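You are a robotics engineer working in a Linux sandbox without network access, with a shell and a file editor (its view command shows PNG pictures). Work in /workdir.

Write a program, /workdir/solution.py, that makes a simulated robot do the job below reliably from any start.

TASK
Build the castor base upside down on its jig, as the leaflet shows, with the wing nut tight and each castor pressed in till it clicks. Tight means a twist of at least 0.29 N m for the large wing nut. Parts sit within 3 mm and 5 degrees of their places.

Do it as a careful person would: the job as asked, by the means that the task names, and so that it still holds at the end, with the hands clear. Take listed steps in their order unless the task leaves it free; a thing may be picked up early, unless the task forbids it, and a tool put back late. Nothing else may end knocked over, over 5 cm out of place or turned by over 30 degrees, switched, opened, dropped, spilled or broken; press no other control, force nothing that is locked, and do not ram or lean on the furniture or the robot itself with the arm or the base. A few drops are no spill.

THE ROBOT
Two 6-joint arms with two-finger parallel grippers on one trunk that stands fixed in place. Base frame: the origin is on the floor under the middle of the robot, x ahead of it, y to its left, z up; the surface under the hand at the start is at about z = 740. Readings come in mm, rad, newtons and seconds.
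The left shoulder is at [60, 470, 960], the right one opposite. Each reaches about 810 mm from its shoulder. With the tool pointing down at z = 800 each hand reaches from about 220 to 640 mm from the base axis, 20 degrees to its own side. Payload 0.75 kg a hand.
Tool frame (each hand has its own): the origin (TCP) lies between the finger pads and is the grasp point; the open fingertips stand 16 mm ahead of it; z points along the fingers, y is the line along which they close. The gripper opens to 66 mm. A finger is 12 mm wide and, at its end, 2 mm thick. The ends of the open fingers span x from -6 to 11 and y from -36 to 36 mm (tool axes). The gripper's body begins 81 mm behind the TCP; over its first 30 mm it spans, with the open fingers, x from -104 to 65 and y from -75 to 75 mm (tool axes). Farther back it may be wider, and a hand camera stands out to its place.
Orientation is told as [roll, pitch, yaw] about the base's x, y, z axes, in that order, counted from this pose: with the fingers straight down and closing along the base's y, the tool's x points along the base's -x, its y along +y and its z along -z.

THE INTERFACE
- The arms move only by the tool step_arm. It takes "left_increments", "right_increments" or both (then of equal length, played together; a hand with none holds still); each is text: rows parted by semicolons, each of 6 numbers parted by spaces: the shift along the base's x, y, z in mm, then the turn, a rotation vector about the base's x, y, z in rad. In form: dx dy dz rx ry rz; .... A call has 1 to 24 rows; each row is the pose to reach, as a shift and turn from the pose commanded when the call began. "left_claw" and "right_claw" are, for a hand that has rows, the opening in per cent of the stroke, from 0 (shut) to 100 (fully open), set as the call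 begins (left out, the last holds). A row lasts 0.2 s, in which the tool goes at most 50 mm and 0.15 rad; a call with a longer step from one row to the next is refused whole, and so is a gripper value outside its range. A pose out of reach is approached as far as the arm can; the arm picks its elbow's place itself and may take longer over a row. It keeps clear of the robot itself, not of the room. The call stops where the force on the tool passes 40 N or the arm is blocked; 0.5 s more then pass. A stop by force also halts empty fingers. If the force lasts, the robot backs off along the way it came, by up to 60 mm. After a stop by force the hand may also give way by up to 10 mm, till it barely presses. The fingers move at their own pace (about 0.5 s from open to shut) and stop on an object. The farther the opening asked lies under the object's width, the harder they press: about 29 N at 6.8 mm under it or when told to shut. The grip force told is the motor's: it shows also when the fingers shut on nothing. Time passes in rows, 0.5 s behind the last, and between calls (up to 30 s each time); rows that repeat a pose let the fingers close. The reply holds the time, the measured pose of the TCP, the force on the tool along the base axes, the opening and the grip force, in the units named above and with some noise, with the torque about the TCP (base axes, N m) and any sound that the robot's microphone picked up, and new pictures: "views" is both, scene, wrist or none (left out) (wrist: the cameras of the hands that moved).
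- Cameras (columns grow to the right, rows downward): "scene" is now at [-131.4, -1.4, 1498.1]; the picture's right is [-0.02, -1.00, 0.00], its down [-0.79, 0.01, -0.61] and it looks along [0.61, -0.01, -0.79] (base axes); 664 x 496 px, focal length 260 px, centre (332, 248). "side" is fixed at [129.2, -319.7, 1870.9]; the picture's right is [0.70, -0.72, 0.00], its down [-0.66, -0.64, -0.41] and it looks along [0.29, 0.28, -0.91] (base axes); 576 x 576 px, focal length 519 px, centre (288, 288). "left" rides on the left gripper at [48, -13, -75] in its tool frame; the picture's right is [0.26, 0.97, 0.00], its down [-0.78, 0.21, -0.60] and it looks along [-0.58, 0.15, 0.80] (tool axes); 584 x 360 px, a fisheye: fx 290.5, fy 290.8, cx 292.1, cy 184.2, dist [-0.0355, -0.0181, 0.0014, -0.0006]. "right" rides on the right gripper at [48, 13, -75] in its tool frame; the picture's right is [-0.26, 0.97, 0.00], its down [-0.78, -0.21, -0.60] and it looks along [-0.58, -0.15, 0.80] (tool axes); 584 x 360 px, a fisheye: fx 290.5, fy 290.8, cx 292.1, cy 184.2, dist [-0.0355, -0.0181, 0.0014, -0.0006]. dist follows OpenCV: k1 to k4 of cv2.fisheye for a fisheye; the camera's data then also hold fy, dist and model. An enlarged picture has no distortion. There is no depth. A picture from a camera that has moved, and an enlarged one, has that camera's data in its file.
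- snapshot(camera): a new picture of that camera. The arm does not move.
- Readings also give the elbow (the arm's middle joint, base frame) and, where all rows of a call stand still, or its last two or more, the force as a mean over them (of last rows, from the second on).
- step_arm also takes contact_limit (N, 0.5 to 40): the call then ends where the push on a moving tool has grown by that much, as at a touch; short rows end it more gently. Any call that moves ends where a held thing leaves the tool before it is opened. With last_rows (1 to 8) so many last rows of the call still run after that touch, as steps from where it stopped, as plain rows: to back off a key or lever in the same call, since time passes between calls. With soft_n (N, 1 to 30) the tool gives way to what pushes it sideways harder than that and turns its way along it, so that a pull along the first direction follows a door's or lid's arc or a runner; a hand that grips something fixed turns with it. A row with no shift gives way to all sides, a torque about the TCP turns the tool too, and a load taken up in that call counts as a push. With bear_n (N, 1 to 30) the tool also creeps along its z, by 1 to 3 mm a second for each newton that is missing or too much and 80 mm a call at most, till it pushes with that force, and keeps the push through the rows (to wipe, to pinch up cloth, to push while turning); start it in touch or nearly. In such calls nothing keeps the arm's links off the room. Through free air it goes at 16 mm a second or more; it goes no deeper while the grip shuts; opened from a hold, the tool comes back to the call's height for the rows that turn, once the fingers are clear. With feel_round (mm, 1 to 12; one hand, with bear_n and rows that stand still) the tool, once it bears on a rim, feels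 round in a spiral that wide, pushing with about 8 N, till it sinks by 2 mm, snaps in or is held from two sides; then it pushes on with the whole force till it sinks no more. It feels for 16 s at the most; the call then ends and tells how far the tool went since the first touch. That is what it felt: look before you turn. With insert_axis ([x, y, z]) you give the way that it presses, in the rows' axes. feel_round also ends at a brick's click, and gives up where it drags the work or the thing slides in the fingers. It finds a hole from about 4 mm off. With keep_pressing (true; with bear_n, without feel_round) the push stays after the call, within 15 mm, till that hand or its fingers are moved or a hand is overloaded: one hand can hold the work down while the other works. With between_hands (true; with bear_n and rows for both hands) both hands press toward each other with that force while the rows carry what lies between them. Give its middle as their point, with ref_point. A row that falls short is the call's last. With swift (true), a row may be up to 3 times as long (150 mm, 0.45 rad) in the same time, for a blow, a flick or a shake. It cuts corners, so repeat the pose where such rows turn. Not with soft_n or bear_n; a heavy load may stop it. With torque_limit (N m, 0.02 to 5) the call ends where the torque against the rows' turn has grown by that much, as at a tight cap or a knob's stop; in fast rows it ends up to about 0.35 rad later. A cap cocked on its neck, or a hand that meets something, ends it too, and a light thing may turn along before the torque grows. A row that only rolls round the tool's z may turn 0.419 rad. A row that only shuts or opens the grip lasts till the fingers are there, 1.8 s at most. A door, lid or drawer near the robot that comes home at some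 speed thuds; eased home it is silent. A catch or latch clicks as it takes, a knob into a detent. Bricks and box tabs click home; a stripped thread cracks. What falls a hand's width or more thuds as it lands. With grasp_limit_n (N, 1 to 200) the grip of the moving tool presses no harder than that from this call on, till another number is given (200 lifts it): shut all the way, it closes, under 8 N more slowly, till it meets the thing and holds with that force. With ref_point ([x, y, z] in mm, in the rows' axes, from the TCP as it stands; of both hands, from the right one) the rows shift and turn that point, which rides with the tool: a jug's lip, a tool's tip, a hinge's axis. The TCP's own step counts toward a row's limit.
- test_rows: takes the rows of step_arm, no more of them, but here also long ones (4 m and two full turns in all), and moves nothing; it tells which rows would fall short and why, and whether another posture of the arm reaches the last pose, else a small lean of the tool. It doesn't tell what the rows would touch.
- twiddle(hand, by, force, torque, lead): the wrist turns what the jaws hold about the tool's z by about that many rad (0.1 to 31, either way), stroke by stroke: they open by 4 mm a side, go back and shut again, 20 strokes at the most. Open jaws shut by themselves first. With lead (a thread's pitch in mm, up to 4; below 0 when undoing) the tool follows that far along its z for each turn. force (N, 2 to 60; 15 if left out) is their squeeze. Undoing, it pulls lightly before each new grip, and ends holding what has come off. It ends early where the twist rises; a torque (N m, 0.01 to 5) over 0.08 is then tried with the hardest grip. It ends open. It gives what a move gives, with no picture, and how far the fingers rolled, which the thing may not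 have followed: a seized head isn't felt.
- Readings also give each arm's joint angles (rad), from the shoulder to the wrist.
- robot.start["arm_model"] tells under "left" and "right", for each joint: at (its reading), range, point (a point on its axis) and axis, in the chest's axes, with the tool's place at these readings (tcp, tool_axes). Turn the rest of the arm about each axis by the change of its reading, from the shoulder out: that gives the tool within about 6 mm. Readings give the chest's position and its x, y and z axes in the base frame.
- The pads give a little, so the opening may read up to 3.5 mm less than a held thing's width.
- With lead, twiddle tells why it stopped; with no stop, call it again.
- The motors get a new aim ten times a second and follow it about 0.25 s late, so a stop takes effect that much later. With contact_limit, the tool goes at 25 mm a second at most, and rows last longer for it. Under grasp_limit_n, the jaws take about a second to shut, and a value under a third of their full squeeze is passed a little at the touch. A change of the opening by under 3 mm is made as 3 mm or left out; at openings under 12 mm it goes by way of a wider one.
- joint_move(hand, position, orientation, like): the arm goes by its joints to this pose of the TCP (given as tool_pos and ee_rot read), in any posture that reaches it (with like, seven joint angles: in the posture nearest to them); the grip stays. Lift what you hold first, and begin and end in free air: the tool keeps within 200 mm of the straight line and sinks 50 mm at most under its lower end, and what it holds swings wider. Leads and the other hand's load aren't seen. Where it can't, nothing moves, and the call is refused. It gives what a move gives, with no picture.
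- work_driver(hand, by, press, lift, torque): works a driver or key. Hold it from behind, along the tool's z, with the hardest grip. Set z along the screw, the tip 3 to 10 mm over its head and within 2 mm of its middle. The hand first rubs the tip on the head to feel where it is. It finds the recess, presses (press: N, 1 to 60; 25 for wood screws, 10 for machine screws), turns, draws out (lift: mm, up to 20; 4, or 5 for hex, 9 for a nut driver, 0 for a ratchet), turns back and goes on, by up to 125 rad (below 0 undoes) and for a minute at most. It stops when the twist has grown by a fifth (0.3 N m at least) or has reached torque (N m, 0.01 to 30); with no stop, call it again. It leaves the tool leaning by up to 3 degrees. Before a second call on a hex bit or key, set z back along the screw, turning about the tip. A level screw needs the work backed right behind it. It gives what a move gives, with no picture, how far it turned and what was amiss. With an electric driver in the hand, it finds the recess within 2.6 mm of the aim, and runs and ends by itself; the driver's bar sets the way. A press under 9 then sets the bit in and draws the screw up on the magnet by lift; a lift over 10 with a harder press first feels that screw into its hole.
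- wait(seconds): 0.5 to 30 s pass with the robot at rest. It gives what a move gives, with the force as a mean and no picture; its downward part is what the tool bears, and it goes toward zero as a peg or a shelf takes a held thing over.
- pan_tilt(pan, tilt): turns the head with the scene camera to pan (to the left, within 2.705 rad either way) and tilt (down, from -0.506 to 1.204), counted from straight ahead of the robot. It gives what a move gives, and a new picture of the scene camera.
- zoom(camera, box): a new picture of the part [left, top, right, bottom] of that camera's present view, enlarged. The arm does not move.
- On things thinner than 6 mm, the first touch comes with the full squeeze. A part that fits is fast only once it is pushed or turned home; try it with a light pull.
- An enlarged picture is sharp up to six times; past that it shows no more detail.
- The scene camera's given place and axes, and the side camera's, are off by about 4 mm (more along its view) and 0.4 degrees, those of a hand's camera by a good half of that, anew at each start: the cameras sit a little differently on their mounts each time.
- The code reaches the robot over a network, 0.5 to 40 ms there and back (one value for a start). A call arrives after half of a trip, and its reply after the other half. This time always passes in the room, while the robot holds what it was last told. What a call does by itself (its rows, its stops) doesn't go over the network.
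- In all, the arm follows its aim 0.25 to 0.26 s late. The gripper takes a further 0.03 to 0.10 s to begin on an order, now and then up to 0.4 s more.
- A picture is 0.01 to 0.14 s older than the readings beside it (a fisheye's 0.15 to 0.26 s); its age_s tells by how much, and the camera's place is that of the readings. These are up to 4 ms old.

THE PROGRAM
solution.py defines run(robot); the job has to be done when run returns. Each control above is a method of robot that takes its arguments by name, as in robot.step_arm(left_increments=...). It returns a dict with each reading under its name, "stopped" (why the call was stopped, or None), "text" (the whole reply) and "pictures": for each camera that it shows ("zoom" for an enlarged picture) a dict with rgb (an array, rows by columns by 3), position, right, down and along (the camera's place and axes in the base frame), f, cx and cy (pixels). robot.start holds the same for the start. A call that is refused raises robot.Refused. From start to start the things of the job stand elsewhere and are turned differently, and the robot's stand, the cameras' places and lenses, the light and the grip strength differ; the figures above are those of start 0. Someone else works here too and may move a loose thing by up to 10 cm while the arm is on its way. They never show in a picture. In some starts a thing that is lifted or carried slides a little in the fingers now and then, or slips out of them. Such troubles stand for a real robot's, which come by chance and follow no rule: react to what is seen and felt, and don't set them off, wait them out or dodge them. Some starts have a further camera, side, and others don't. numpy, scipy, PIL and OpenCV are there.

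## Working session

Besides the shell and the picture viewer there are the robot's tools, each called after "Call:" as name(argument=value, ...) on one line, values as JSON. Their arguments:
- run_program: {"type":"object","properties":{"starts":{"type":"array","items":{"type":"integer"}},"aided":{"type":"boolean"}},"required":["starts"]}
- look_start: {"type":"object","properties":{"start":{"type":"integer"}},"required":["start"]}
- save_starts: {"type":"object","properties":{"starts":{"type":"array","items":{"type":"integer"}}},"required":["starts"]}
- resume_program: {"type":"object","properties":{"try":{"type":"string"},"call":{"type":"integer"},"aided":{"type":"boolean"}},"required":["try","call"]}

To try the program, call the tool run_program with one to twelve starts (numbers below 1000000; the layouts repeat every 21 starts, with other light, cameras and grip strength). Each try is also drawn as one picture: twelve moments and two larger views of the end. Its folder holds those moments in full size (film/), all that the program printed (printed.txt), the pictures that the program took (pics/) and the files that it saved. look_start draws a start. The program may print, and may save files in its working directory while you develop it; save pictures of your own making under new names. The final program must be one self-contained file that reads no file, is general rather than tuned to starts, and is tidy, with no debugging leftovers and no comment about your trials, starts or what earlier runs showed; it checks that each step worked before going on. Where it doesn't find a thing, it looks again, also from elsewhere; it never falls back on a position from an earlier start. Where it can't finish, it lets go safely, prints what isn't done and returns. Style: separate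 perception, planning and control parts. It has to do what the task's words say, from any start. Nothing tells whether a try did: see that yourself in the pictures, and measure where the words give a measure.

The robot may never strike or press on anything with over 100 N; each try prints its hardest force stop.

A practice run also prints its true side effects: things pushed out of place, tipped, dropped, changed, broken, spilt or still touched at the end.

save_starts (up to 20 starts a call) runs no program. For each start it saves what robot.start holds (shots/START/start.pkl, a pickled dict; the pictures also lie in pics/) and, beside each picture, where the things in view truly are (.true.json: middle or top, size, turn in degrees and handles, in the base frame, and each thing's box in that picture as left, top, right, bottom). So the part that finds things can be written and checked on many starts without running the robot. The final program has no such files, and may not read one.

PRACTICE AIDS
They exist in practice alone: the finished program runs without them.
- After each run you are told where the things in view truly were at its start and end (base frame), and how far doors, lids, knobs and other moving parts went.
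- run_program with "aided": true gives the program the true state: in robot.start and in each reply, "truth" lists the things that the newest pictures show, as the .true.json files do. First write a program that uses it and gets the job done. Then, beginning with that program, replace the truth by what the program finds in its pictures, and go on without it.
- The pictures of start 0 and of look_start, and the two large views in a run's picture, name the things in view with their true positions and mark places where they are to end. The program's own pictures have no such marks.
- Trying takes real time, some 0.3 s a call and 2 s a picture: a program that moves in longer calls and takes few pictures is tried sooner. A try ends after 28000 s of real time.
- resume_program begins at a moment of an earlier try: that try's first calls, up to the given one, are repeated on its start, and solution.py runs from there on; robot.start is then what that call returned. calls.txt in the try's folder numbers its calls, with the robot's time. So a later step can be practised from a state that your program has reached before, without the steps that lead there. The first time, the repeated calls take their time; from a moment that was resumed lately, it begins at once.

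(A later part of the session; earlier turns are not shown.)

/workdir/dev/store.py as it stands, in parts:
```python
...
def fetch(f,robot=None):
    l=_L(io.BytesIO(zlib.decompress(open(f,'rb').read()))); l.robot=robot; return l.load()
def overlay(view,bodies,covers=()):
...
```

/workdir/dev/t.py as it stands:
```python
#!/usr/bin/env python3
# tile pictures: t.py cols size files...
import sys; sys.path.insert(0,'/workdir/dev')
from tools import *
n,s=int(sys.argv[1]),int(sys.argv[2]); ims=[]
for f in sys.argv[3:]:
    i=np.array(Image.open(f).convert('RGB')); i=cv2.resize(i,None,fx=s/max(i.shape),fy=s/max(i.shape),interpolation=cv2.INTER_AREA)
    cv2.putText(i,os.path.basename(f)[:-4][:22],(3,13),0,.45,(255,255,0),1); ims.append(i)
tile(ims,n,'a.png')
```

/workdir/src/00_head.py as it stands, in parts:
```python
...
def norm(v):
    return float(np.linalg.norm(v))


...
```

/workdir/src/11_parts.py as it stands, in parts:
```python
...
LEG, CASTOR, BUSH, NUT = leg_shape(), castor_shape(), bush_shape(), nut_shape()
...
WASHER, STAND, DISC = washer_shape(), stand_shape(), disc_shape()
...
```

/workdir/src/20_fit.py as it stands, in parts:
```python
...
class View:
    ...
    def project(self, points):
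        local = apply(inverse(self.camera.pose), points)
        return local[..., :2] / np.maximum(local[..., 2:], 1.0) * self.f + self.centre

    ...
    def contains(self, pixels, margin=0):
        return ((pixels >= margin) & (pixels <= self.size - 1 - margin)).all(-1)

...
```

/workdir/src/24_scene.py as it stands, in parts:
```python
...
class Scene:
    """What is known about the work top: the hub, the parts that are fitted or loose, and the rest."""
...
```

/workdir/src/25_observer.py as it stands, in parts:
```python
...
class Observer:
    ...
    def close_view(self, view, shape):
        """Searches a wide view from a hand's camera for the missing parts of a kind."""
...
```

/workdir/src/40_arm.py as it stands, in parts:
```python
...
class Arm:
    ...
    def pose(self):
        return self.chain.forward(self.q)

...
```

```bash
cd /workdir && cat src/40_arm.py; cat dev/lib.py dev/dbg.py dev/mk.sh
```

```text
# ======================================================================================
# Control
# ======================================================================================

class Trouble(Exception):
    """A step that did not go as planned."""


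class Stopped(Trouble):
    """A move that the robot ended early."""


class Mislaid(Trouble):
    """A part that is not where it was thought to be."""

    def __init__(self, body):
        super().__init__(f"the {body.shape.name} is not where it was")
        self.body = body


class Replan(Trouble):
    """A step that has to be planned anew from what a closer look has shown."""


class Arm:
    """One arm: where it truly is, and how its soft joints are brought where they should be."""

    PLAY = np.array([0.05, 0.15, 0.35, 0.1, 0.15, 0.12]) * DEG      # of the joints' friction
    GIVE = np.array([0, 2, 1, 3, 2, 0]) * 1e-3 * DEG                # sag for each mm of lever
    STALL = 4.2 * DEG           # the lag of a shoulder that is too weak to rise
    STROKE = 66.0

    def __init__(self, rig, side):
        self.rig, self.side = rig, side
        start = rig.robot.start
        self.chain = Chain(start["arm_model"][side], start["chest position"])
        self.read(start)
        self.lens = View(start["pictures"][side])
        self.mount = inverse(self.chain.reading(self.q)) @ self.lens.told
        self.load = None
        self.bias = np.zeros(6)                     # where the joints rest, beyond their sag
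        self.aim = self.q - self.sag(self.q)        # the joint angles that were last commanded
        self.synced = False                         # whether those are known, not just guessed

    def read(self, reply):
        side = self.side
        axes = Rotation.from_euler("xyz", reply[side + "_ee_rot"]).as_matrix() @ DOWN
        coarse = np.array(reply[side + "_joint angles"])[Chain.JOINTS]
        fine = self.chain.angles(frame(axes, reply[side + "_tool_pos"]))
        self.q = fine if abs(fine - coarse).max() < 0.02 else coarse
        self.opening = reply[side + "_grip_width"]

    @property
    def pose(self):
        return self.chain.forward(self.q)

    @property
    def mass(self):
        return GRIPS[self.load.shape].mass if self.load else 0.0

    @property
    def reserve(self):
        return self.chain.reserve(self.q, self.mass)

    def points(self, *openings):
        """Points all over the hand and its load, in the tool's frame."""
        points = hand_points(self.chain, self.opening, *openings)
        return np.r_[points, apply(self.load.held, self.load.shape.cloud)] if self.load else points

    def sag(self, q):
        return self.bias - self.chain.jacobian(q)[2] * (self.GIVE + GRAVITY * self.mass / Chain.STIFFNESS)

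    def play(self, q):
        """By how much each joint trails its aim. The shoulder's friction grows with its burden."""
        return self.PLAY * [1, 1 + abs(self.chain.burden(q, self.mass)) / 2, 1, 1, 1, 1]

    def send(self, aims, opening=None):
        """Commands a row for each set of joint angles."""
        options = {} if opening is None else {self.side + "_claw": float(min(100 * opening / self.STROKE, 100))}
        for first in range(0, len(aims), 24):
            chunk, origin = np.clip(aims[first:first + 24], *self.chain.stops), self.chain.reading(self.aim)
            rows = [difference(self.chain.reading(aim), origin) for aim in chunk]
            options[self.side + "_increments"] = "; ".join(
                " ".join(f"{value:.5f}" for value in row) for row in rows)
            reply = self.rig.call("step_arm", **options)
            if reply["stopped"] or "out of reach" in reply["text"]:
                self.lose_aim()
                raise Stopped(f"the {self.side} arm stopped: {reply['stopped'] or 'out of reach'}")
            self.aim = chunk[-1]

    def lose_aim(self):
        """Takes up from the readings, after the robot has changed the commanded pose itself."""
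        self.aim, self.synced = self.q - self.sag(self.q), False

    def sync(self, q=None):
        """Commands a pose outright, in free air, so that the steps from it are known again."""
        q = self.q if q is None else q
        aim = q - self.sag(q) + self.bias
        pose = self.chain.reading(aim)
        angles = Rotation.from_matrix(pose[:3, :3] @ DOWN).as_euler("xyz")
        reply = self.rig.call("joint_move", hand=self.side, position=pose[:3, 3].tolist(),
                              orientation=angles.tolist(), like=np.insert(aim, 2, 0).tolist())
        self.aim, self.bias, self.synced = aim, np.zeros(6), True
        if reply["stopped"] or abs(self.q - q).max() > 0.1:
            self.lose_aim()

    def follow(self, path, opening=None, rest=0, free=True):
        """Takes the joints along a list of angles, leading each by what its friction holds back.

        rest is the number of rows to stand still after that; free says that the hand ends in
        free air, where the way the joints trail tells how far they sag.
        """
        aims, play = [self.aim], self.play(self.q)
        held, way = self.q.copy(), np.zeros(6)
        lead = np.clip(self.aim - self.q + self.sag(self.q), -play, play)
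        for goal in path:
            way, play = np.where(abs(goal - held) > 0.04 * DEG, np.sign(goal - held), 0), self.play(goal)
            held, lead = np.where(way, goal, held), np.where(way, way * play, lead * 0.5)
            aims += self.rows_between(aims[-1], goal - self.sag(goal) + lead)
        self.send(aims[1:] + aims[-1:] * rest, opening)
        lag = self.q - self.aim
        if lag[1] + lag[2] / 2 > self.STALL and self.reserve < 1.5:
            self.chain.strength -= max(self.reserve + 0.1, 0)
            self.sync()
        elif free:
            trailing = self.sag(self.q) - lag
            expected = np.where(way, way * play, np.clip(trailing, -play, play))
            step = np.clip((expected - trailing) * 0.55, -0.4 * DEG, 0.4 * DEG)
            self.bias = np.clip(self.bias + step, -2 * DEG, 2 * DEG)

    def rows_between(self, old, new):
        """Aims from old to new, so many that no row is too long. A burdened shoulder rises slowly."""
        rate = max(0.012, (self.chain.reserve(np.array([old, new]), self.mass).min() - 0.3) / 20)
        count = max(1, math.ceil((old - new)[1] / rate))
        while True:
            aims = np.linspace(old, new, count + 1)
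            poses = self.chain.reading(aims)
            steps = np.array([difference(a, b) for a, b in zip(poses[1:], poses)])
            excess = max(np.linalg.norm(steps[:, :3], axis=1).max() / 48,
                         np.linalg.norm(steps[:, 3:], axis=1).max() / 0.145,
                         abs(new - old).max() / count / 0.25)
            if excess <= 1:
                return list(aims[1:])
            count = max(count + 1, int(count * excess))

    def line(self, goal, pace=30.0, **options):
        """Takes the tool straight to a pose, by pace in each row."""
        start = self.pose
        step = difference(goal, start)
        count = max(1, math.ceil(max(norm(step[:3]) / pace, norm(step[3:]) / 0.11)))
        self.trace([blend(start, goal, (k + 1) / count) for k in range(count)], **options)

    def trace(self, poses, **options):
        """Takes the tool through some poses that lie close together."""
        path = [self.q]
        for pose in poses:
            path.append(self.chain.toward(pose, path[-1], self.mass))
            miss = difference(pose, self.chain.forward(path[-1]))
            if norm(miss[:3]) > 4 or norm(miss[3:]) > 12 * DEG or abs(path[-1] - path[-2]).max() > 1.5:
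                raise Trouble(f"a move of the {self.side} arm is out of reach")
        self.follow(path[1:], **options)

    def settle(self, goal, across=0.6, along=1.5, lean=0.6 * DEG, tries=5, point=(0, 0, 0)):
        """Nudges the joints till a point of the tool is at its place in the goal."""
        lean *= 4 if self.reserve < 0 else 1
        for count in range(tries + 1):
            miss = apply(goal, point) - apply(self.pose, point)
            if (norm(miss[:2]) < across and abs(miss[2]) < along
                    and norm(difference(goal, self.pose)[3:]) < lean):
                return True
            if count < tries:
                self.follow([self.q + self.nudge(goal, point, across, along, lean)])
        return False

    def nudge(self, goal, point, across, along, lean):
        """The joints' step toward a goal, leaving alone those that need not move."""
        pose, jacobian = self.pose, self.chain.jacobian(self.q)
        jacobian[:3] += np.cross(jacobian[3:].T, pose[:3, :3] @ point).T
        miss = np.r_[apply(goal, point) - apply(pose, point), difference(goal, pose)[3:]]
        scale = 1 / np.array([across, across, along, lean, lean, lean])
        jacobian, miss = jacobian * scale[:, None], miss * scale
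        jitter = np.linalg.norm(jacobian * (self.play(self.q) * 0.25 + 0.025 * DEG), axis=0) ** 2
        best, least, weak = np.zeros(6), math.inf, self.reserve < 0
        for moving in map(np.array, itertools.product((False, True), repeat=6)):
            if moving.any():
                step = np.zeros(6)
                step[moving] = np.linalg.lstsq(jacobian[:, moving], miss, rcond=None)[0]
                cost = norm(jacobian @ step - miss) ** 2 + jitter[moving].sum() * 0.3
                if cost < least and abs(step).max() < 0.3 and not (weak and step[1] < 0):
                    best, least = step, cost
        return best

    def catch_up(self, goal):
        """Shifts the aim by what the tool lacks to a pose, against a steady push or sag."""
        lack = self.chain.toward(goal, self.q, self.mass) - self.q
        self.send(self.rows_between(self.aim, self.aim + lack.clip(-3 * DEG, 3 * DEG)))

    def press(self, goal, point, force):
        """Aims so far beyond a pose that a point of the tool, held up there, bears straight down."""
        q = self.chain.solve(goal)
        jacobian = self.chain.jacobian(q)
        torques = -force * (jacobian[2] + np.cross(jacobian[3:].T, goal[:3, :3] @ point)[:, 2]) / 1000
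        flex, play = torques / Chain.STIFFNESS, self.play(q)
        aim = q - self.sag(q) + flex + np.clip(flex, -play, play)
        self.send([*np.linspace(self.aim, aim, 4)[1:], aim])

    def relax(self):
        """Stops bearing on what the hand touches."""
        self.follow([self.q], free=False)

    def roll(self, angle, opening=None, pause=0):
        """Rolls the hand to an angle about the tool's z, after a pause of so many rows for the fingers."""
        aim = np.r_[self.aim[:5], angle * self.chain.signs[5]]
        aims = np.linspace(self.aim, aim, 2 + int(abs(aim - self.aim)[5] / 0.4))[1:]
        self.send([self.aim] * pause + list(aims), opening)

    @property
    def rolled(self):
        """The roll that was commanded, and the one that was reached."""
        return self.aim[5] * self.chain.signs[5], self.q[5] * self.chain.signs[5]

    def grip(self, opening):
        self.send([self.aim] * 2, opening)

    def fingers(self):
        """The fingers as bodies in the tool's frame."""
        return [Body(shift(0, side * self.opening / 2, 0), shape=FINGERS[side]) for side in (1, -1)]

    def pixels(self, tool, points):
        """Where some points lie in the wide picture of the hand's camera, with the tool at a pose."""
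        local = apply(inverse(tool @ self.mount), points)
        return unit(local[..., :2]) * np.arccos(unit(local)[..., 2:]) * self.lens.f * 0.985 + self.lens.centre

    def margin(self, tool, point):
        """How many pixels inside that picture a point lies."""
        pixel = self.pixels(tool, point)
        return min(*pixel, *(self.lens.size - pixel))

    def picture(self, points=None):
        """An enlarged picture from the hand's camera that takes in some points, or the fingers."""
        camera, box = self.pose @ self.mount, np.array([[92.0, 0.0], [492.0, 360.0]])
        if points is not None:
            pixels, size = self.pixels(self.pose, points), self.lens.size
            middle = (pixels.min(0) + pixels.max(0)) / 2
            half = np.minimum(np.maximum(np.ptp(pixels, axis=0) / 2, 55), [200, size[1] / 2])
            middle = np.clip(middle, half, size - half)
            box = np.array([middle - half, middle + half])
        reply = self.rig.call("zoom", camera=self.side, box=box.ravel().round(1).tolist())
        view = View(reply["pictures"]["zoom"], Body(camera))
        view.covers = [(b.shape, inverse(self.mount) @ b.pose, True) for b in self.fingers()]
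        return view


class Rig:
    """The robot: both arms and the head."""

    def __init__(self, robot):
        self.robot, self.head, self.snaps = robot, None, 0
        self.arms = [Arm(self, "left"), Arm(self, "right")]

    def call(self, control, **arguments):
        try:
            reply = getattr(self.robot, control)(**arguments)
        except self.robot.Refused as refusal:
            raise Trouble(f"{control} was refused: {refusal}") from refusal
        if "left_tool_pos" in reply:
            self.snaps += str(reply.get("heard")).count("snap")
            for arm in self.arms:
                arm.read(reply)
        return reply

    def head_view(self):
        """One sharp picture of all the work top, out of enlarged parts of the head's."""
        self.head = self.head or View(self.call("pan_tilt", pan=0, tilt=0.85)["pictures"]["scene"])
        pixels = self.head.project([*itertools.product((220, 900), (-760, 620), [TABLE]), (970, 0, TABLE + 270)])
        low, high = np.maximum(pixels.min(0), 0), np.minimum(pixels.max(0), self.head.size)
        tile = self.head.size / min(6, 1500 / self.head.f)
        firsts = map(np.linspace, low, high - tile, np.ceil((high - low) / tile).astype(int))
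        return View(stitch([self.call("zoom", camera="scene", box=np.r_[first, first + tile].tolist())["pictures"]["zoom"]
                            for first in map(np.array, itertools.product(*firsts))]))
import glob,sys
sys.path.insert(0,'/workdir/dev')
for _f in sorted(glob.glob('/workdir/src/*.py')): exec(compile(open(_f).read(),_f,'exec'))
exec(compile(open('/workdir/dev/store.py').read(),'store','exec'))
from tools import load,pics,tile,rect
import pickle,json,time,os
def draw(view,bodies,scale=1,crop=None,gamma=1,pad=15):
    im=cv2.resize((255*(view.rgb/255.)**gamma).astype(np.uint8),None,fx=scale,fy=scale,interpolation=cv2.INTER_CUBIC); allp=[]
    for b in bodies:
        pl,tg,_=visible_edges(view,b,bodies)
        if not len(pl): continue
        px,n,_=edge_pixels(view,b,pl,tg); o,t=match_edges(view,px,n,1.)
        if crop is None or crop is True or b is crop: allp.append(px)
        for p,tt in zip(px,t):
            q=(p+.5)*scale-.5
            cv2.circle(im,(int(round(q[0])),int(round(q[1]))),1,(0,255,0) if tt>.4 else (255,0,0),-1)
    if crop is not None and allp:
        a=np.vstack(allp); lo=np.maximum((a.min(0)-pad)*scale,0).astype(int); hi=((a.max(0)+pad)*scale).astype(int)
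        im=im[lo[1]:hi[1],lo[0]:hi[0]]
    return im
def shapefit(build,P,sight,free,iters=6,widths=(3,2,1.3,1,1,1),prior=3.):
    """build(P)->dict name->Shape; sight: [(view,[bodies with .kind])]; fits params `free` with all poses"""
    for it in range(iters):
        S=build(P)
        for v,g in sight:
            for b in g: b.shape=S[b.kind]
        dS=[build({**P,k:P[k]+1e-3}) for k in free]
        bodies=[b for b in dict.fromkeys(b for v,g in sight for b in(v.camera,*g)) if b.spread is not None]
        sl={b:slice(6*i,6*i+6) for i,b in enumerate(bodies)}; n=6*len(bodies); N=np.zeros((n+len(free),)*2); g_=np.zeros(len(N))
        N[n:,n:]=np.eye(len(free))/prior**2; w=widths[min(it,len(widths)-1)]; res=[]
        for b in bodies:
            W=np.linalg.inv(b.spread); N[sl[b],sl[b]]=W; g_[sl[b]]=W@untwist(inverse(b.pose)@b.guess)
        for v,g in sight:
            for b in g:
                pl,tg,num=visible_edges(v,b,g)
                if not len(pl): continue
                px,nm,loc=edge_pixels(v,b,pl,tg); o,t=match_edges(v,px,nm,w)
                s=np.c_[nm,-(nm*loc[:,:2]).sum(1)/loc[:,2]]*v.f/loc[:,2:]
                J=np.zeros((len(pl),len(N))); own=s@(v.camera.pose[:3,:3].T@b.pose[:3,:3])
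                if v.camera in sl: J[:,sl[v.camera]]=np.c_[-s,np.cross(s,loc)]
                if b in sl: J[:,sl[b]]=np.c_[own,np.cross(pl,own)]
                eye=apply(inverse(b.pose),v.camera.pose[:3,3])
                for k,d in enumerate(dS):
                    p2,_,n2=d[b.kind].facing(eye); m=dict(zip(n2,p2))
                    dp=np.array([m.get(i,p)-p for i,p in zip(num,pl)])/1e-3; dp[np.abs(dp).max(1)>500]=0
                    J[:,n+k]=(dp*own).sum(1)
                Wt=J.T*(t/w**2); N+=Wt@J; g_+=Wt@o; res.append(np.c_[o,t])
        C=np.linalg.inv(N); st=C@g_
        for b in bodies: b.pose=b.pose@twist(st[sl[b]])
        for k,name in enumerate(free): P[name]+=st[n+k]
    r=np.vstack(res); print('rms',np.sqrt((r[:,0]**2*r[:,1]).sum()/r[:,1].sum()).round(3),'trust',r[:,1].mean().round(2))
    print({k:(round(float(P[k]),2),round(float(np.sqrt(C[n+i,n+i])),2)) for i,k in enumerate(free)})
    S=build(P)
    for v,g in sight:
        for b in g: b.shape=S[b.kind]
    return S
def kb(kind,S,pose,spread=None):
    b=Body(pose,spread,S[kind]); b.kind=kind; return b
LOG=[]
class Proxy:
    def __init__(s,robot,n=0): s._r=robot; s.start=robot.start; s.Refused=robot.Refused; s.n=n; s.t=robot.start.get('t',0); Proxy.me=s; s.last={}; s.peak=0
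    def __getattr__(s,name):
        if name.startswith('_'): raise AttributeError(name)
        def call(**k):
            try: r=getattr(s._r,name)(**k)
            except s.Refused as e: LOG.append(dict(name=name,args=k,refused=str(e))); note('REFUSED',name,str(e)[:200]); raise
            s.n+=1; s.t=r.get('t',s.t)
            keep={a:b for a,b in r.items() if a not in('pictures','arm_model')}
            if 'left_tool_pos' in r: s.last=keep
            if r.get('stopped'): note('STOP',r['stopped'])
            if r.get('heard'): note('HEARD',r['heard'])
            LOG.append(dict(name=name,args=k,reply=keep,n=s.n,where=[f.name for f in traceback.extract_stack() if f.name not in('hook','<lambda>')][-9:-2])); return r
        return call
def note(*a):
    line='[%d %.0fs] '%(Proxy.me.n,Proxy.me.t)+' '.join(('%.2f'%x if isinstance(x,(float,np.floating)) else str(x)) for x in a)
    with open('notes.txt','a') as f: f.write(line+'\n')
def hooked(owner,name):
    def deco(f):
        old=owner[name] if isinstance(owner,dict) else getattr(owner,name)
        def hook(*a,**k): return f(old,*a,**k)
        if isinstance(owner,dict): owner[name]=hook
        else: setattr(owner,name,hook)
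    return deco
def force(arm): return np.array(Proxy.me.last[arm.side+'_ft_force'])
DEPTH=[0]; SEEN=[]
@hooked(globals(),'locate')
def _(old,view,shape,poses,spread,covers,reach):
    b=old(view,shape,poses,spread,covers,reach); SEEN.append((b or Body(poses[0],shape=shape),bool(b),poses[0])); return b
def watch(name):
    @hooked(Observer,name)
    def _(old,o,view,*a):
        top=not DEPTH[0]; n=Proxy.me.n; t=time.process_time()
        if top: os.makedirs('o',exist_ok=True); store((o,view,a),'o/%04d_%s.pkl'%(n,name)); SEEN.clear()
        DEPTH[0]+=1
        try: r=old(o,view,*a)
        finally: DEPTH[0]-=1
        if top:
            if name in('overview','close_view'):
                sc=o.scene; bodies=sc.loose+sc.assembly()+sc.fixtures; im=overlay(view,bodies)
                note(name,'cpu %.1f'%(time.process_time()-t),'turned %.1f'%(sc.turned/DEG),'fitted',len(sc.fitted),'missing',{s.name:c for s,c in sc.missing().items() if c},'loose',[(b.shape.name[:4],*b.centre.round().astype(int).tolist()) for b in sc.loose])
            else:
                view.__dict__.setdefault('found',[]).extend(b for b,_,_ in SEEN)
                if name=='find_nut' and r is not None: view.found.append(Body(o.scene.hub.pose@o.scene.fitted[NUT,0],shape=NUT))
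                im=overlay(view,view.found)
                note('   ',name,*['%s %s s%.2f n%d d%s'%(b.shape.name,'' if ok else 'LOST',b.support,b.seen,difference(b.pose,g)*U) for b,ok,g in SEEN],'' if name not in('find_nut','seated_slot','confirm') else r,'cpu %.1f'%(time.process_time()-t))
                del_found=view.found
            os.makedirs('s',exist_ok=True); cv2.imwrite('s/%04d.jpg'%n,im[...,::-1],[1,88])
        return r
for _n in 'overview close_view refine find_load find_leg find_support seated_slot find_released find_nut confirm'.split(): watch(_n)
@hooked(Job,'step')
def _(old,j):
    os.makedirs('st',exist_ok=True); store(j,'st/%04d.pkl'%Proxy.me.n); pickle.dump(LOG,open('log.pkl','wb'))
    if UNTIL(j): raise KeyboardInterrupt
    try: return old(j)
    except Trouble as e: note('TROUBLE',type(e).__name__,str(e),[f.name for f in traceback.extract_tb(e.__traceback__) if f.name!='hook'][2:]); raise
@hooked(Calibration,'solve')
def _(old,c):
    r=old(c); note('cal',r,c.hub.pose[:3,3]); return r
@hooked(Worker,'carry_out')
def _(old,w,m): note('MOVE',m.arm.side,m.body.shape.name,m.body.centre,'cost %.1f'%m.cost,'staging' if m.staging else ''); old(w,m)
@hooked(Worker,'grasp')
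def _(old,w,arm,body,k):
    tool=body.pose@GRIPS[body.shape].poses[k]
    try: old(w,arm,body,k)
    finally: note('  grasp',k,'tilt %.0f'%(180-lean(arm.pose)/DEG),'q',np.array2string(arm.q,precision=2),'miss',difference(tool,arm.pose)*U,'width %.1f of %.1f'%(arm.opening,GRIPS[body.shape].widths[k]),'F',force(arm))
@hooked(Worker,'release')
def _(old,w,arm,e):
    note('  release',e[:3,3],'off',difference(arm.pose@arm.load.held,e)*U,'tilt %.0f'%(180-lean(arm.pose)/DEG),'q',np.array2string(arm.q,precision=2),'F',force(arm)); return old(w,arm,e)
@hooked(Insertion,'look')
def _(old,s,*a,**k): r=old(s,*a,**k); note('  look miss',s.miss,'rot',difference(s.arm.pose,s.tool(0))[3:]*57.3,'F',force(s.arm),'w %.1f'%s.arm.opening,'m %.0f'%s.arm.margin(s.arm.pose,s.mouth)); return r
@hooked(Arm,'press')
def _(old,arm,goal,point,f):
    try: old(arm,goal,point,f)
    finally: note('  press',f,'tip',apply(arm.pose,point)-apply(goal,point),'rot',difference(arm.pose,goal)[3:]*57.3,'F',force(arm))
@hooked(Worker,'turn_hub')
def _(old,w,a):
    t=w.scene.turned; note('TURN %.0f'%(a/DEG)); old(w,a); note('  turned %.1f -> %.1f'%(wrap(w.scene.turned-t)/DEG,w.scene.turned/DEG))
@hooked(Spanner,'stroke')
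def _(old,s,slowly):
    r=old(s,slowly); note('  stroke',slowly,r); return r
@hooked(Insertion,'slide')
def _(old,s,d): note('  slide'); old(s,d)
@hooked(Arm,'sync')
def _(old,arm,q=None):
    p,b=arm.pose,arm.bias/DEG; old(arm,q); note('  sync',arm.side,'moved',difference(arm.pose,p)*U,'bias was',b,'' if q is None else 'miss %s'%(difference(arm.pose,arm.chain.forward(q))*U),'strength %.1f res %.1f'%(arm.chain.strength,arm.reserve),arm.synced)
@hooked(Worker,'lift')
def _(old,w,arm):
    p=arm.pose; old(w,arm); note('  lift',difference(arm.pose,p)*U,'res %.2f'%arm.reserve)
@hooked(Scene,'adopt')
def _(old,s,b,slot): note('FITTED',b.shape.name,slot); old(s,b,slot)
RESUME=None; UNTIL=lambda j:False
@hooked(Job,'__init__')
def _(old,j,rig):
    if RESUME: j.__dict__.update(fetch(RESUME,Proxy.me).__dict__); AFTER(j)
    else: old(j,rig)
@hooked(Rig,'__init__')
def _(old,r,robot):
    if not RESUME: old(r,robot)
AFTER=lambda j:None
_run=run
def run(robot):
    try: _run(Proxy(robot,int(RESUME[-8:-4]) if RESUME else 0))
    except KeyboardInterrupt: pass
    except Exception: print(traceback.format_exc()[-900:]); note(traceback.format_exc())
    finally: pickle.dump(LOG,open('log.pkl','wb')); note('END')
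#!/bin/bash
# debug build; args = python lines appended (RESUME=..., UNTIL=...)
cd /workdir; (cat src/*.py dev/store.py dev/dbg.py; for a in "$@"; do echo "$a"; done) > solution.py; python3 -m py_compile solution.py && echo built
```

```bash
cd /workdir && cat dev/all.sh; cat dev/mock.py | head -150; ls runs/037_start43/o | grep wide
```

```text
#!/bin/bash
cd /workdir/dev; export OMP_NUM_THREADS=1
A=(${@:-$(seq 0 19)}); h=$(( (${#A[@]}+1)/2 ))
(python3 mock.py ${A[@]:0:$h} > /tmp/a.txt 2>&1 &  python3 mock.py ${A[@]:$h} > /tmp/b.txt 2>&1; wait); cat /tmp/a.txt /tmp/b.txt | sed 's/np.float64//g; s/np.float32//g' | cut -c1-250
# ideal-execution simulation of Job on the saved first surveys
import lib
from lib import *
import traceback
np.set_printoptions(precision=1,suppress=True,linewidth=170)
SH={s.name:s for s in(LEG,DISC,WASHER,NUT,BUSH,CASTOR,RACK,PEG_BOARD,STAND,LEAFLET)}
class Fake:
    class Refused(Exception): pass
    def __init__(s,n):
        s.start=pickle.load(open(f'/workdir/shots/{n}/start.pkl','rb')); s.t=0; s.calls=0; s.pics=0; s.arms=[]; s.worst=9; s.tuck=0
        s.ch={a:Chain(s.start['arm_model'][a],s.start['chest position']) for a in('left','right')}
        s.cmd={a:frame(Rotation.from_euler('xyz',s.start[a+'_ee_rot']).as_matrix()@DOWN,s.start[a+'_tool_pos']) for a in s.ch}
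        s.open={a:66. for a in s.ch}; s.width=0; s.heard=None; s.lag=0
    def reply(s):
        r=dict(stopped=None,text='')
        for a,T in s.cmd.items():
            q=s.ch[a].angles(T); m=next((x.mass for x in s.arms if x.side==a),0); q=q-s.ch[a].jacobian(q)[2]*(Arm.GIVE+GRAVITY*m/Chain.STIFFNESS); q[5]-=s.lag*s.ch[a].signs[5]; T=s.ch[a].reading(q)
            r[a+'_ee_rot']=Rotation.from_matrix(T[:3,:3]@DOWN).as_euler('xyz'); r[a+'_tool_pos']=T[:3,3]; r[a+'_joint angles']=np.insert(q,2,0); r[a+'_grip_width']=s.open[a]
        if s.heard: r['heard']=s.heard; s.heard=None
        s.calls+=1; return r
    def joint_move(s,hand,position,orientation,like):
        s.cmd[hand]=frame(Rotation.from_euler('xyz',orientation).as_matrix()@DOWN,position); s.t+=1; return s.reply()
    def step_arm(s,**k):
        for a in s.ch:
            if a+'_increments' in k:
                rows=np.array([r.split() for r in k[a+'_increments'].split(';')],float); assert len(rows)<=24
                P=[s.cmd[a]]+[stepped(s.cmd[a],r) for r in rows]
                for x,y in zip(P,P[1:]):
                    d=difference(y,x); roll=norm(d[:3])<.01 and norm(np.cross(d[3:],x[:3,2]))<1e-3
                    if norm(d[:3])>50 or norm(d[3:])>(.419 if roll else .15): raise s.Refused(str(d))
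                Q=s.ch[a].angles(np.array(P)); m=next((x.mass for x in s.arms if x.side==a),0); up=np.diff(Q[:,1])<-.003
                if up.any(): s.worst=min(s.worst,s.ch[a].reserve(Q[:-1][up],m).min())
                tk=((abs(Q[:,4]-2)<.04)&(abs(abs(Q[:,3])-1.45)<.06)).any(); s.tuck+=tk
                if '-w' in sys.argv and (tk or up.any() and s.ch[a].reserve(Q[:-1][up],m).min()<.25): print('   ',a,m,'tuck' if tk else '',[f.name for f in traceback.extract_stack()[-8:-3] if f.name!='<lambda>'],np.array2string(Q[0],precision=2),np.array2string(Q[-1],precision=2),len(rows),np.array2string(s.ch[a].reserve(Q[:-1][up],m)[:5],precision=2),np.array2string(np.diff(Q[:,1])[up][:5],precision=3))
                s.cmd[a]=P[-1]; s.t+=.2*len(rows)+.5
                if a+'_claw' in k: s.open[a]=k[a+'_claw']*.66 or s.width
        return s.reply()
def simulate(n,verbose):
    F=pickle.load(open(f'/workdir/dev/first{n}.pkl','rb')); robot=Fake(n); log=[]
    def say(*a):
        log.append(a)
        if verbose: print('  %4.0f'%robot.t,*a)
    Arm.PLAY=np.ones(6)*1e-6
    def picture(arm,points=None): robot.pics+=1; robot.t+=.3
    Arm.picture=picture; Rig.head_view=lambda r:None; lib.find_hub=lambda v:Body(F['hub'],shape=HUB); Worker.calibrate=lambda w:None
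    def overview(o,v):
        sc=o.scene; robot.t+=5
        if sc.top is None: sc.top=F['top']; sc.tall=F['tall'].astype(np.float32); sc.ground=F['ground'].astype(np.float32); sc.loose=[Body(p,shape=SH[k]) for k,p in F['loose']]; sc.fixtures=[Body(p,shape=SH[k]) for k,p in F['fix']]
        return []
    Observer.overview=overview; Observer.refine=lambda o,v,b:True; Observer.find_released=lambda o,v,b:True; Observer.find_load=lambda o,v,t,l:None
    Observer.find_hub=lambda o,v,p,c=():p; Observer.find_leg=lambda o,v,p,s,c=(),d=0:p
    H=[7.]
    def find_nut(o,v): H[0]-=.75; return H[0]
    Observer.find_nut=find_nut
    def wrap_(cls,name,f):
        old=ORIG.setdefault((cls,name),getattr(cls,name)); setattr(cls,name,lambda *a,**k:f(old,*a,**k))
    def stroke(old,s,slowly): robot.lag=.12 if H[0]<0 else 0; r=old(s,slowly); robot.lag=0; return r
    wrap_(Spanner,'stroke',stroke)
    def grasp(old,w,arm,body,k):
        robot.width=GRIPS[body.shape].widths[k]; old(w,arm,body,k); say('grasp',arm.side,body.shape.name,body.centre,'tilt %.0f'%(180-lean(arm.pose)/DEG),arm.q,'crowd',Space(w.scene).crowding(arm.pose[None],hand_points(arm.chain,GRIPS[body.shape].openings[k])))
    wrap_(Worker,'grasp',grasp)
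    def release(old,w,arm,e): Q2.setdefault(arm.load.shape.name[:4],[]).append(round(float(arm.q[2]),2)); say('release' if w.scene.slot_near(Body(e,shape=arm.load.shape)) is not None else 'stage',e[:3,3],'tilt %.0f'%(180-lean(arm.pose)/DEG),arm.q); return old(w,arm,e)
    wrap_(Worker,'release',release)
    def turn_hub(old,w,a): robot.width=0; t=w.scene.turned; old(w,a); say('turn','%.0f of %.0f -> %.0f'%(wrap(w.scene.turned-t)/DEG,a/DEG,w.scene.turned/DEG))
    wrap_(Worker,'turn_hub',turn_hub)
    def tighten(old,w): robot.width=33; old(w); say('tight')
    wrap_(Worker,'tighten',tighten)
    def press(old,s): robot.heard=None; s.arm.line(s.tool(2)); return True
    wrap_(Insertion,'press',press)
    def carry(old,j,move,shape):
        if move is None:
            sc,pl=j.scene,j.planner; sp=Space(sc); seats=pl.seats(shape)[1] if sc.empty(shape) else None
            print('  empty',[round(wrap(heading(sc.hub.pose[:,0])+k*72*DEG)/DEG) for k in sc.empty(shape)],'hub',sc.centre,'finish',[pl.seating_costs(sp,a,shape,seats)[0].min().round(1) for a in pl.arms])
            for b in [b for b in sc.loose if b.shape is shape]:
                print('  ',b.centre,'up',b.pose[2,:3],'yaw %.0f'%(heading(b.pose[:,0])/DEG),'take',[c.min().round(1) for c in pl.taking_costs(b,pl.arms).values()],'alone',[c.min().round(1) for c in pl.taking_costs(b,pl.arms,sc.loose).values()],'on',[o.shape.name for o in sc.lying_on(b)],'stg',len(pl.staging(b).poses),pl.staging(b).values.min().round(1))
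            pickle.dump(dict(hub=sc.hub.pose,fitted={(k[0].name,k[1]):p for k,p in sc.fitted.items()},loose=[(b.shape.name,b.pose) for b in sc.loose]),open(f'/tmp/stuck{n}.pkl','wb'))
        return old(j,move,shape)
    wrap_(Job,'carry_out',carry)
    def travel(old,w,arm,pose,opening=None,rest=0):
        try: old(w,arm,pose,opening,rest)
        except Trouble:
            sp=Space(w.scene); q=arm.chain.solve(pose); pts=arm.points(opening or 0); print('  travel',arm.side,[f.name for f in traceback.extract_stack()[-7:-2] if f.name!='<lambda>'],arm.q,q,arm.pose[:3,3],pose[:3,3],[sp.clearance(arm.chain.forward(sp.climb(arm.chain,x,pts)[-1]),pts).round() for x in(arm.q,q)]); raise
    wrap_(Worker,'travel',travel)
    Q2={}; t0=time.time(); rig=Rig(robot); robot.arms=rig.arms; job=Job(rig); Job.TROUBLES=1; job.run()
    c=lambda k:sum(a[0]==k for a in log)
    print(n,job.undone()[:1] or 'ok','t %.0f cpu %.0f calls %d pics %d stage %d turns %d'%(robot.t,time.time()-t0,robot.calls,robot.pics,c('stage'),c('turn')),'tuck %d'%robot.tuck,{k:min(v) for k,v in Q2.items()},flush=True)
ORIG={}
if __name__=='__main__':
    for n in sys.argv[1:]:
        if n[0]!='-':
            try: simulate(int(n),'-v' in sys.argv)
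            except Exception: print(n,traceback.format_exc()[-700:])
0486_wide.pkl
0488_wide.pkl
0492_wide.pkl
0496_wide.pkl
0500_wide.pkl
0504_wide.pkl
0508_wide.pkl
0512_wide.pkl
0516_wide.pkl
0520_wide.pkl
0524_wide.pkl
0528_wide.pkl
0532_wide.pkl
```

```bash
cd /workdir && cat dev/store.py; cat dev/sim.py | head -120
```

```text
import pickle,time,zlib,traceback,io,os
np.set_printoptions(precision=1,suppress=True,linewidth=200)
SHAPES=dict({s.name:s for s in(HUB,LEG,DISC,WASHER,NUT,BUSH,CASTOR,RACK,PEG_BOARD,STAND,LEAFLET)},jig=JIG,bushed=BUSHED_LEG,f1=FINGERS[1],f2=FINGERS[-1])
SHAPE_IDS={id(s):k for k,s in SHAPES.items()}
U=np.array([1,1,1,57.3,57.3,57.3])
def _vget(v):
    d=dict(v.__dict__,tensors={})
    if '_png' not in v.__dict__: v._png=cv2.imencode('.png',np.ascontiguousarray(v.rgb),[cv2.IMWRITE_PNG_COMPRESSION,1])[1]
    d['_png']=v._png; d.pop('rgb'); return d
def _vset(v,d): v.__dict__.update(d); v.rgb=cv2.imdecode(d['_png'],1)
View.__getstate__=_vget; View.__setstate__=_vset
class _P(pickle.Pickler):
    def persistent_id(s,o):
        if isinstance(o,Shape): return ('shape',SHAPE_IDS[id(o)])
        if isinstance(o,type) and globals().get(o.__name__) is o and o.__module__==View.__module__: return ('class',o.__name__)
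        if type(o).__name__ in('Proxy','Fake'): return ('robot','')
class _L(pickle.Unpickler):
    def persistent_load(s,p): return SHAPES[p[1]] if p[0]=='shape' else globals()[p[1]] if p[0]=='class' else s.robot
def store(o,f):
    b=io.BytesIO(); _P(b,4).dump(o); open(f,'wb').write(zlib.compress(b.getvalue(),1))
def fetch(f,robot=None):
    l=_L(io.BytesIO(zlib.decompress(open(f,'rb').read()))); l.robot=robot; return l.load()
def overlay(view,bodies,covers=()):
    im=view.rgb.copy()
    for b in bodies:
        pl,tg,_=visible_edges(view,b,[*bodies,*covers])
        if not len(pl): continue
        px,n,_=edge_pixels(view,b,pl,tg); o,t=match_edges(view,px,n,1.)
        for p,tt in zip(px,t): cv2.circle(im,(int(round(p[0])),int(round(p[1]))),1,(0,255,0) if tt>.4 else (255,0,0),-1)
    return im
# offline stand-ins for replaying logged pictures
from lib import *
class FakeRobot:
    class Refused(Exception): pass
    def __init__(s,n): s.start=pickle.load(open(f'/workdir/shots/{n}/start.pkl','rb'))
def logview(rig,l):
    a=getattr(rig,l['h']); a.read(l); v=View(l['pic'],Body(a.pose@a.mount)); v.covers=[(b.shape,inverse(a.mount)@b.pose,True) for b in a.fingers()]; return a,v
def calib_from(rig,L,hubxy,verbose=True):
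    hub=Body(shift(*hubxy,740),None,HUB); cal=Calibration(rig.arms,hub); seen=set()
    for l in L:
        a,v=logview(rig,l); t=time.time(); m=find_mount(v,a.mount,a.fingers())
        if m: cal.add(a,m,False)
        g=v.camera.pose.copy(); ok=find_camera(v,hub,.05 if a in seen else .2); 
        if ok: cal.add(a,v.camera,True); seen.add(a)
        t1=time.time(); r=cal.solve()
        if verbose: print(a.side,bool(m),ok,round(hub.support,2),(difference(v.camera.pose,g)*[1,1,1,57,57,57]).round(1),r.round(1)[-2:],'%.2f %.2f'%(t1-t,time.time()-t1))
    return hub,cal
exec(open('/workdir/dev/h1.py').read())
U=np.array([1,1,1,57.3,57.3,57.3])
def runlog(run): return [l for l in pickle.load(open(f'/workdir/runs/{run}/log.pkl','rb')) if 'reply' in l]
def rig_at(run,st,n):
    """rig with the state file st and the readings as of call n"""
    L=runlog(run); r=FakeRobot(0); r.start=[l['reply'] for l in L if l['n']<=n and 'left_tool_pos' in l['reply']][-1]
    return load_state(r,glob.glob(f'/workdir/runs/{st}' if '/' in st else f'/workdir/runs/{run}/st_{st}*')[0])
def pic_at(run,n):
    k=[l['n'] for l in runlog(run) if l['name']=='zoom']; F=sorted(glob.glob(f'/workdir/runs/{run}/pics/*_zoom.png'),key=lambda f:int(os.path.basename(f).split('_')[0]))[-len(k):]
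    return load(F[k.index(n)])
def wire(view,shape,pose,im,col=(0,255,0),scale=1):
    for s in shape.solids:
        p=(view.project(apply(pose,s.points))+.5)*scale-.5; cv2.polylines(im,[cv2.convexHull(p.astype(np.float32)).round().astype(np.int32)],True,col,1)
```

```bash
cd /workdir/dev && cat > w1.py <<'EOF'
from lib import *
import copy
# close_view on saved wide views: remove all loose parts of one shape, search, compare
files=sorted(glob.glob('/workdir/runs/037_start43/o/*_wide.pkl'))
sel=sys.argv[1:] 
for f in files:
    if sel and not any(s in f for s in sel): continue
    for shape in (BUSH,CASTOR,WASHER,NUT,DISC,LEG):
        o,v,a=fetch(f); sc=o.scene
        gone=[b for b in sc.loose if b.shape is shape]; sc.loose=[b for b in sc.loose if b.shape is not shape]
        if not gone:   # pretend one is missing
            old=Scene.missing; sc.missing=lambda: {shape:1}
        n=len(sc.loose); t=time.process_time(); o.close_view(v,shape); new=sc.loose[n:]
        vis=[b for b in gone if v.contains(v.project(b.centre)) and norm(b.centre-v.camera.pose[:3,3])<420]
        out=[]
        for b in new:
            d=min([norm(b.centre-g.centre) for g in gone] or [999]); out.append('%s(s%.2f n%d d%.0f%s)'%('ok' if d<12 else 'FALSE',b.support,b.seen,d,'' if d<12 else ' at %s'%b.centre))
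        if out or vis: print(f[-13:-9],shape.name,'vis',len(vis),out,'cpu %.1f'%(time.process_time()-t),flush=True)
EOF
export OMP_NUM_THREADS=1; (time python3 w1.py) 2>&1 | cut -c1-250 & (python3 mock.py 0 3 7 11 > /tmp/a.txt 2>&1; ) ; wait; sed 's/np.float64//g; s/np.float32//g' /tmp/a.txt | cut -c1-220
```

```text
0486 bush vis 1 ['ok(s0.72 n174 d4)', 'FALSE(s0.58 n136 d210 at [ 578.403 -185.842  811.368])', 'FALSE(s0.55 n133 d182 at [ 432.149 -174.506  805.665])', 'FALSE(s0.53 n138 d292 at [375.533 -60.434 803.335])', 'FALSE(s0.53 n190 d273 at [417.781 -79.91
0486 castor vis 1 ['ok(s0.67 n371 d4)'] cpu 3.5
0486 washer vis 1 ['ok(s0.71 n98 d8)'] cpu 0.4
0486 wing nut vis 0 ['FALSE(s0.51 n148 d454 at [ 568.14  -185.218  810.344])'] cpu 3.8
0488 bush vis 0 ['FALSE(s0.56 n160 d164 at [ 430.442 -194.601  810.667])', 'FALSE(s0.54 n132 d202 at [ 451.456 -157.554  807.597])', 'FALSE(s0.50 n135 d223 at [ 546.606 -152.73   808.083])'] cpu 2.6
0488 washer vis 1 [] cpu 0.8
0492 washer vis 1 ['FALSE(s0.54 n114 d165 at [342.422 -46.595 800.472])'] cpu 0.7
0496 bush vis 4 ['ok(s0.78 n147 d2)', 'ok(s0.74 n145 d3)', 'ok(s0.74 n178 d1)', 'FALSE(s0.56 n135 d270 at [ 678.464 -188.557  774.638])', 'FALSE(s0.53 n134 d281 at [ 704.343 -198.168  754.365])'] cpu 1.9
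0496 castor vis 1 ['ok(s0.64 n380 d3)'] cpu 3.6
0496 washer vis 0 ['FALSE(s0.77 n62 d271 at [ 731.064 -206.331  749.019])'] cpu 0.7
0496 wing nut vis 0 ['FALSE(s0.51 n57 d468 at [ 598.992 -171.631  771.269])'] cpu 3.3
0500 bush vis 0 ['FALSE(s0.51 n134 d367 at [681.201 -57.028 774.159])'] cpu 2.1
0500 washer vis 0 ['FALSE(s0.74 n68 d246 at [726.469 -35.326 748.986])'] cpu 0.6
0500 wing nut vis 0 ['FALSE(s0.65 n3 d613 at [588.514 -24.209 765.562])'] cpu 3.2
0500 leg vis 0 ['FALSE(s0.53 n200 d999 at [ 772.049 -345.17   766.437])'] cpu 3.4
0504 bush vis 4 ['ok(s0.72 n173 d1)', 'ok(s0.69 n135 d2)', 'FALSE(s0.54 n121 d130 at [ 391.509 -226.119  801.083])'] cpu 1.0
0504 castor vis 1 ['FALSE(s0.63 n206 d20 at [ 263.793 -475.983  762.159])'] cpu 3.1
0504 washer vis 1 ['FALSE(s0.64 n69 d159 at [ 406.73  -215.477  800.531])'] cpu 0.5
0504 wing nut vis 0 ['FALSE(s0.48 n220 d461 at [ 414.629 -193.103  810.571])'] cpu 2.0
0504 leg vis 0 ['FALSE(s0.53 n320 d999 at [ 176.197 -186.411  757.45 ])'] cpu 2.9
0508 bush vis 1 ['ok(s0.73 n181 d1)', 'FALSE(s0.49 n197 d257 at [ 738.362 -232.622  755.901])'] cpu 1.7
0508 washer vis 0 ['FALSE(s0.52 n114 d306 at [ 738.82  -262.788  748.885])'] cpu 0.7
0508 leg vis 0 ['FALSE(s0.53 n135 d999 at [ 586.258 -199.524  778.154])'] cpu 1.4
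0512 bush vis 4 ['ok(s0.78 n161 d1)', 'ok(s0.78 n182 d2)', 'ok(s0.74 n147 d4)', 'ok(s0.73 n159 d3)'] cpu 1.1
0512 castor vis 3 ['ok(s0.64 n421 d2)'] cpu 3.3
0512 wing nut vis 1 ['ok(s0.65 n179 d1)'] cpu 0.4
0516 bush vis 4 ['ok(s0.80 n152 d3)', 'ok(s0.76 n184 d4)', 'ok(s0.77 n183 d3)'] cpu 0.8
0516 castor vis 4 ['ok(s0.68 n357 d2)', 'ok(s0.65 n378 d3)'] cpu 3.7
0516 wing nut vis 1 [] cpu 1.7
0516 leg vis 0 ['FALSE(s0.50 n159 d999 at [ 225.543 -336.222  766.132])'] cpu 3.5
0520 bush vis 2 ['ok(s0.78 n162 d1)', 'ok(s0.69 n99 d3)', 'FALSE(s0.59 n144 d172 at [ 821.361 -483.693  754.894])', 'FALSE(s0.57 n136 d184 at [ 826.951 -521.579  753.011])', 'FALSE(s0.59 n114 d221 at [ 627.513 -694.338  751.316])'] cpu 1.3
0520 castor vis 1 ['ok(s0.66 n368 d1)'] cpu 2.9
0520 washer vis 0 ['FALSE(s0.77 n71 d552 at [ 849.302 -508.66   748.75 ])'] cpu 0.5
0520 wing nut vis 0 ['FALSE(s0.50 n192 d300 at [ 823.623 -559.834  754.085])'] cpu 2.3
0524 bush vis 2 ['FALSE(s0.71 n153 d15 at [ 542.114 -487.424  753.729])'] cpu 0.5
0524 castor vis 2 ['ok(s0.71 n298 d4)', 'FALSE(s0.67 n302 d31 at [ 578.236 -583.264  762.074])'] cpu 2.6
0524 wing nut vis 1 ['ok(s0.59 n224 d1)'] cpu 1.7
0528 bush vis 2 ['FALSE(s0.58 n174 d14 at [ 333.65  -456.263  762.101])'] cpu 1.0
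0528 castor vis 3 [] cpu 0.2
0528 wing nut vis 1 ['ok(s0.49 n211 d12)'] cpu 1.2
0532 bush vis 1 ['ok(s0.72 n174 d2)'] cpu 0.6
0532 castor vis 1 ['ok(s0.72 n339 d1)'] cpu 2.0
0532 washer vis 0 ['FALSE(s0.51 n70 d629 at [ 867.246 -593.498  749.267])'] cpu 0.4
0532 wing nut vis 1 ['ok(s0.64 n214 d2)'] cpu 0.3
0532 leg vis 0 ['FALSE(s0.54 n156 d999 at [ 878.445 -596.551  757.016])'] cpu 2.5

real	2m14.858s
user	2m8.058s
sys	0m2.092s
0 ok t 854 cpu 33 calls 540 pics 125 stage 5 turns 8 tuck 0 {'bush': 1.05, 'leg': 0.95, 'cast': 0.99, 'clam': 1.16, 'wash': 0.82, 'wing': 1.14}
3 ok t 941 cpu 30 calls 576 pics 128 stage 6 turns 8 tuck 2 {'cast': 1.07, 'leg': 0.93, 'clam': 1.16, 'wash': 1.05, 'wing': 1.05, 'bush': 0.73}
7 ok t 831 cpu 27 calls 521 pics 121 stage 4 turns 7 tuck 0 {'bush': 0.87, 'leg': 0.93, 'cast': 1.09, 'clam': 1.29, 'wash': 0.94, 'wing': 1.17}
11 ok t 1003 cpu 43 calls 628 pics 139 stage 10 turns 7 tuck 1 {'bush': 0.87, 'leg': 0.94, 'cast': 1.01, 'clam': 1.51, 'wash': 1.12, 'wing': 1.02}
```

```bash
cd /workdir/dev && cat > w2.py <<'EOF'
from lib import *
ims=[]
for k,shape in (('0496',WASHER),('0520',WASHER),('0504',WASHER),('0488',WASHER),('0528',CASTOR),('0524',BUSH)):
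    o,v,a=fetch(f'/workdir/runs/037_start43/o/{k}_wide.pkl'); sc=o.scene
    gone=[b for b in sc.loose if b.shape is shape]; sc.loose=[b for b in sc.loose if b.shape is not shape]
    n=len(sc.loose); o.close_view(v,shape); new=sc.loose[n:]
    im=overlay(v,new)
    for b in gone:
        p=v.project(b.centre); cv2.circle(im,(int(p[0]),int(p[1])),25,(0,0,255),2)
    print(im.shape,[ (b.seen,len(b.shape.edges)) for b in new])
    cv2.imwrite(f'/tmp/w{len(ims)}.png',im[...,::-1]); ims.append(im)
EOF
OMP_NUM_THREADS=1 python3 w2.py; cd ..; python3 dev/t.py 3 620 /tmp/w[0-5].png
```

```text
(584, 584, 3) [(63, 148)]
(584, 584, 3) [(71, 148)]
(584, 584, 3) [(69, 148)]
(584, 584, 3) []
(584, 584, 3) []
(584, 584, 3) [(153, 242)]
```

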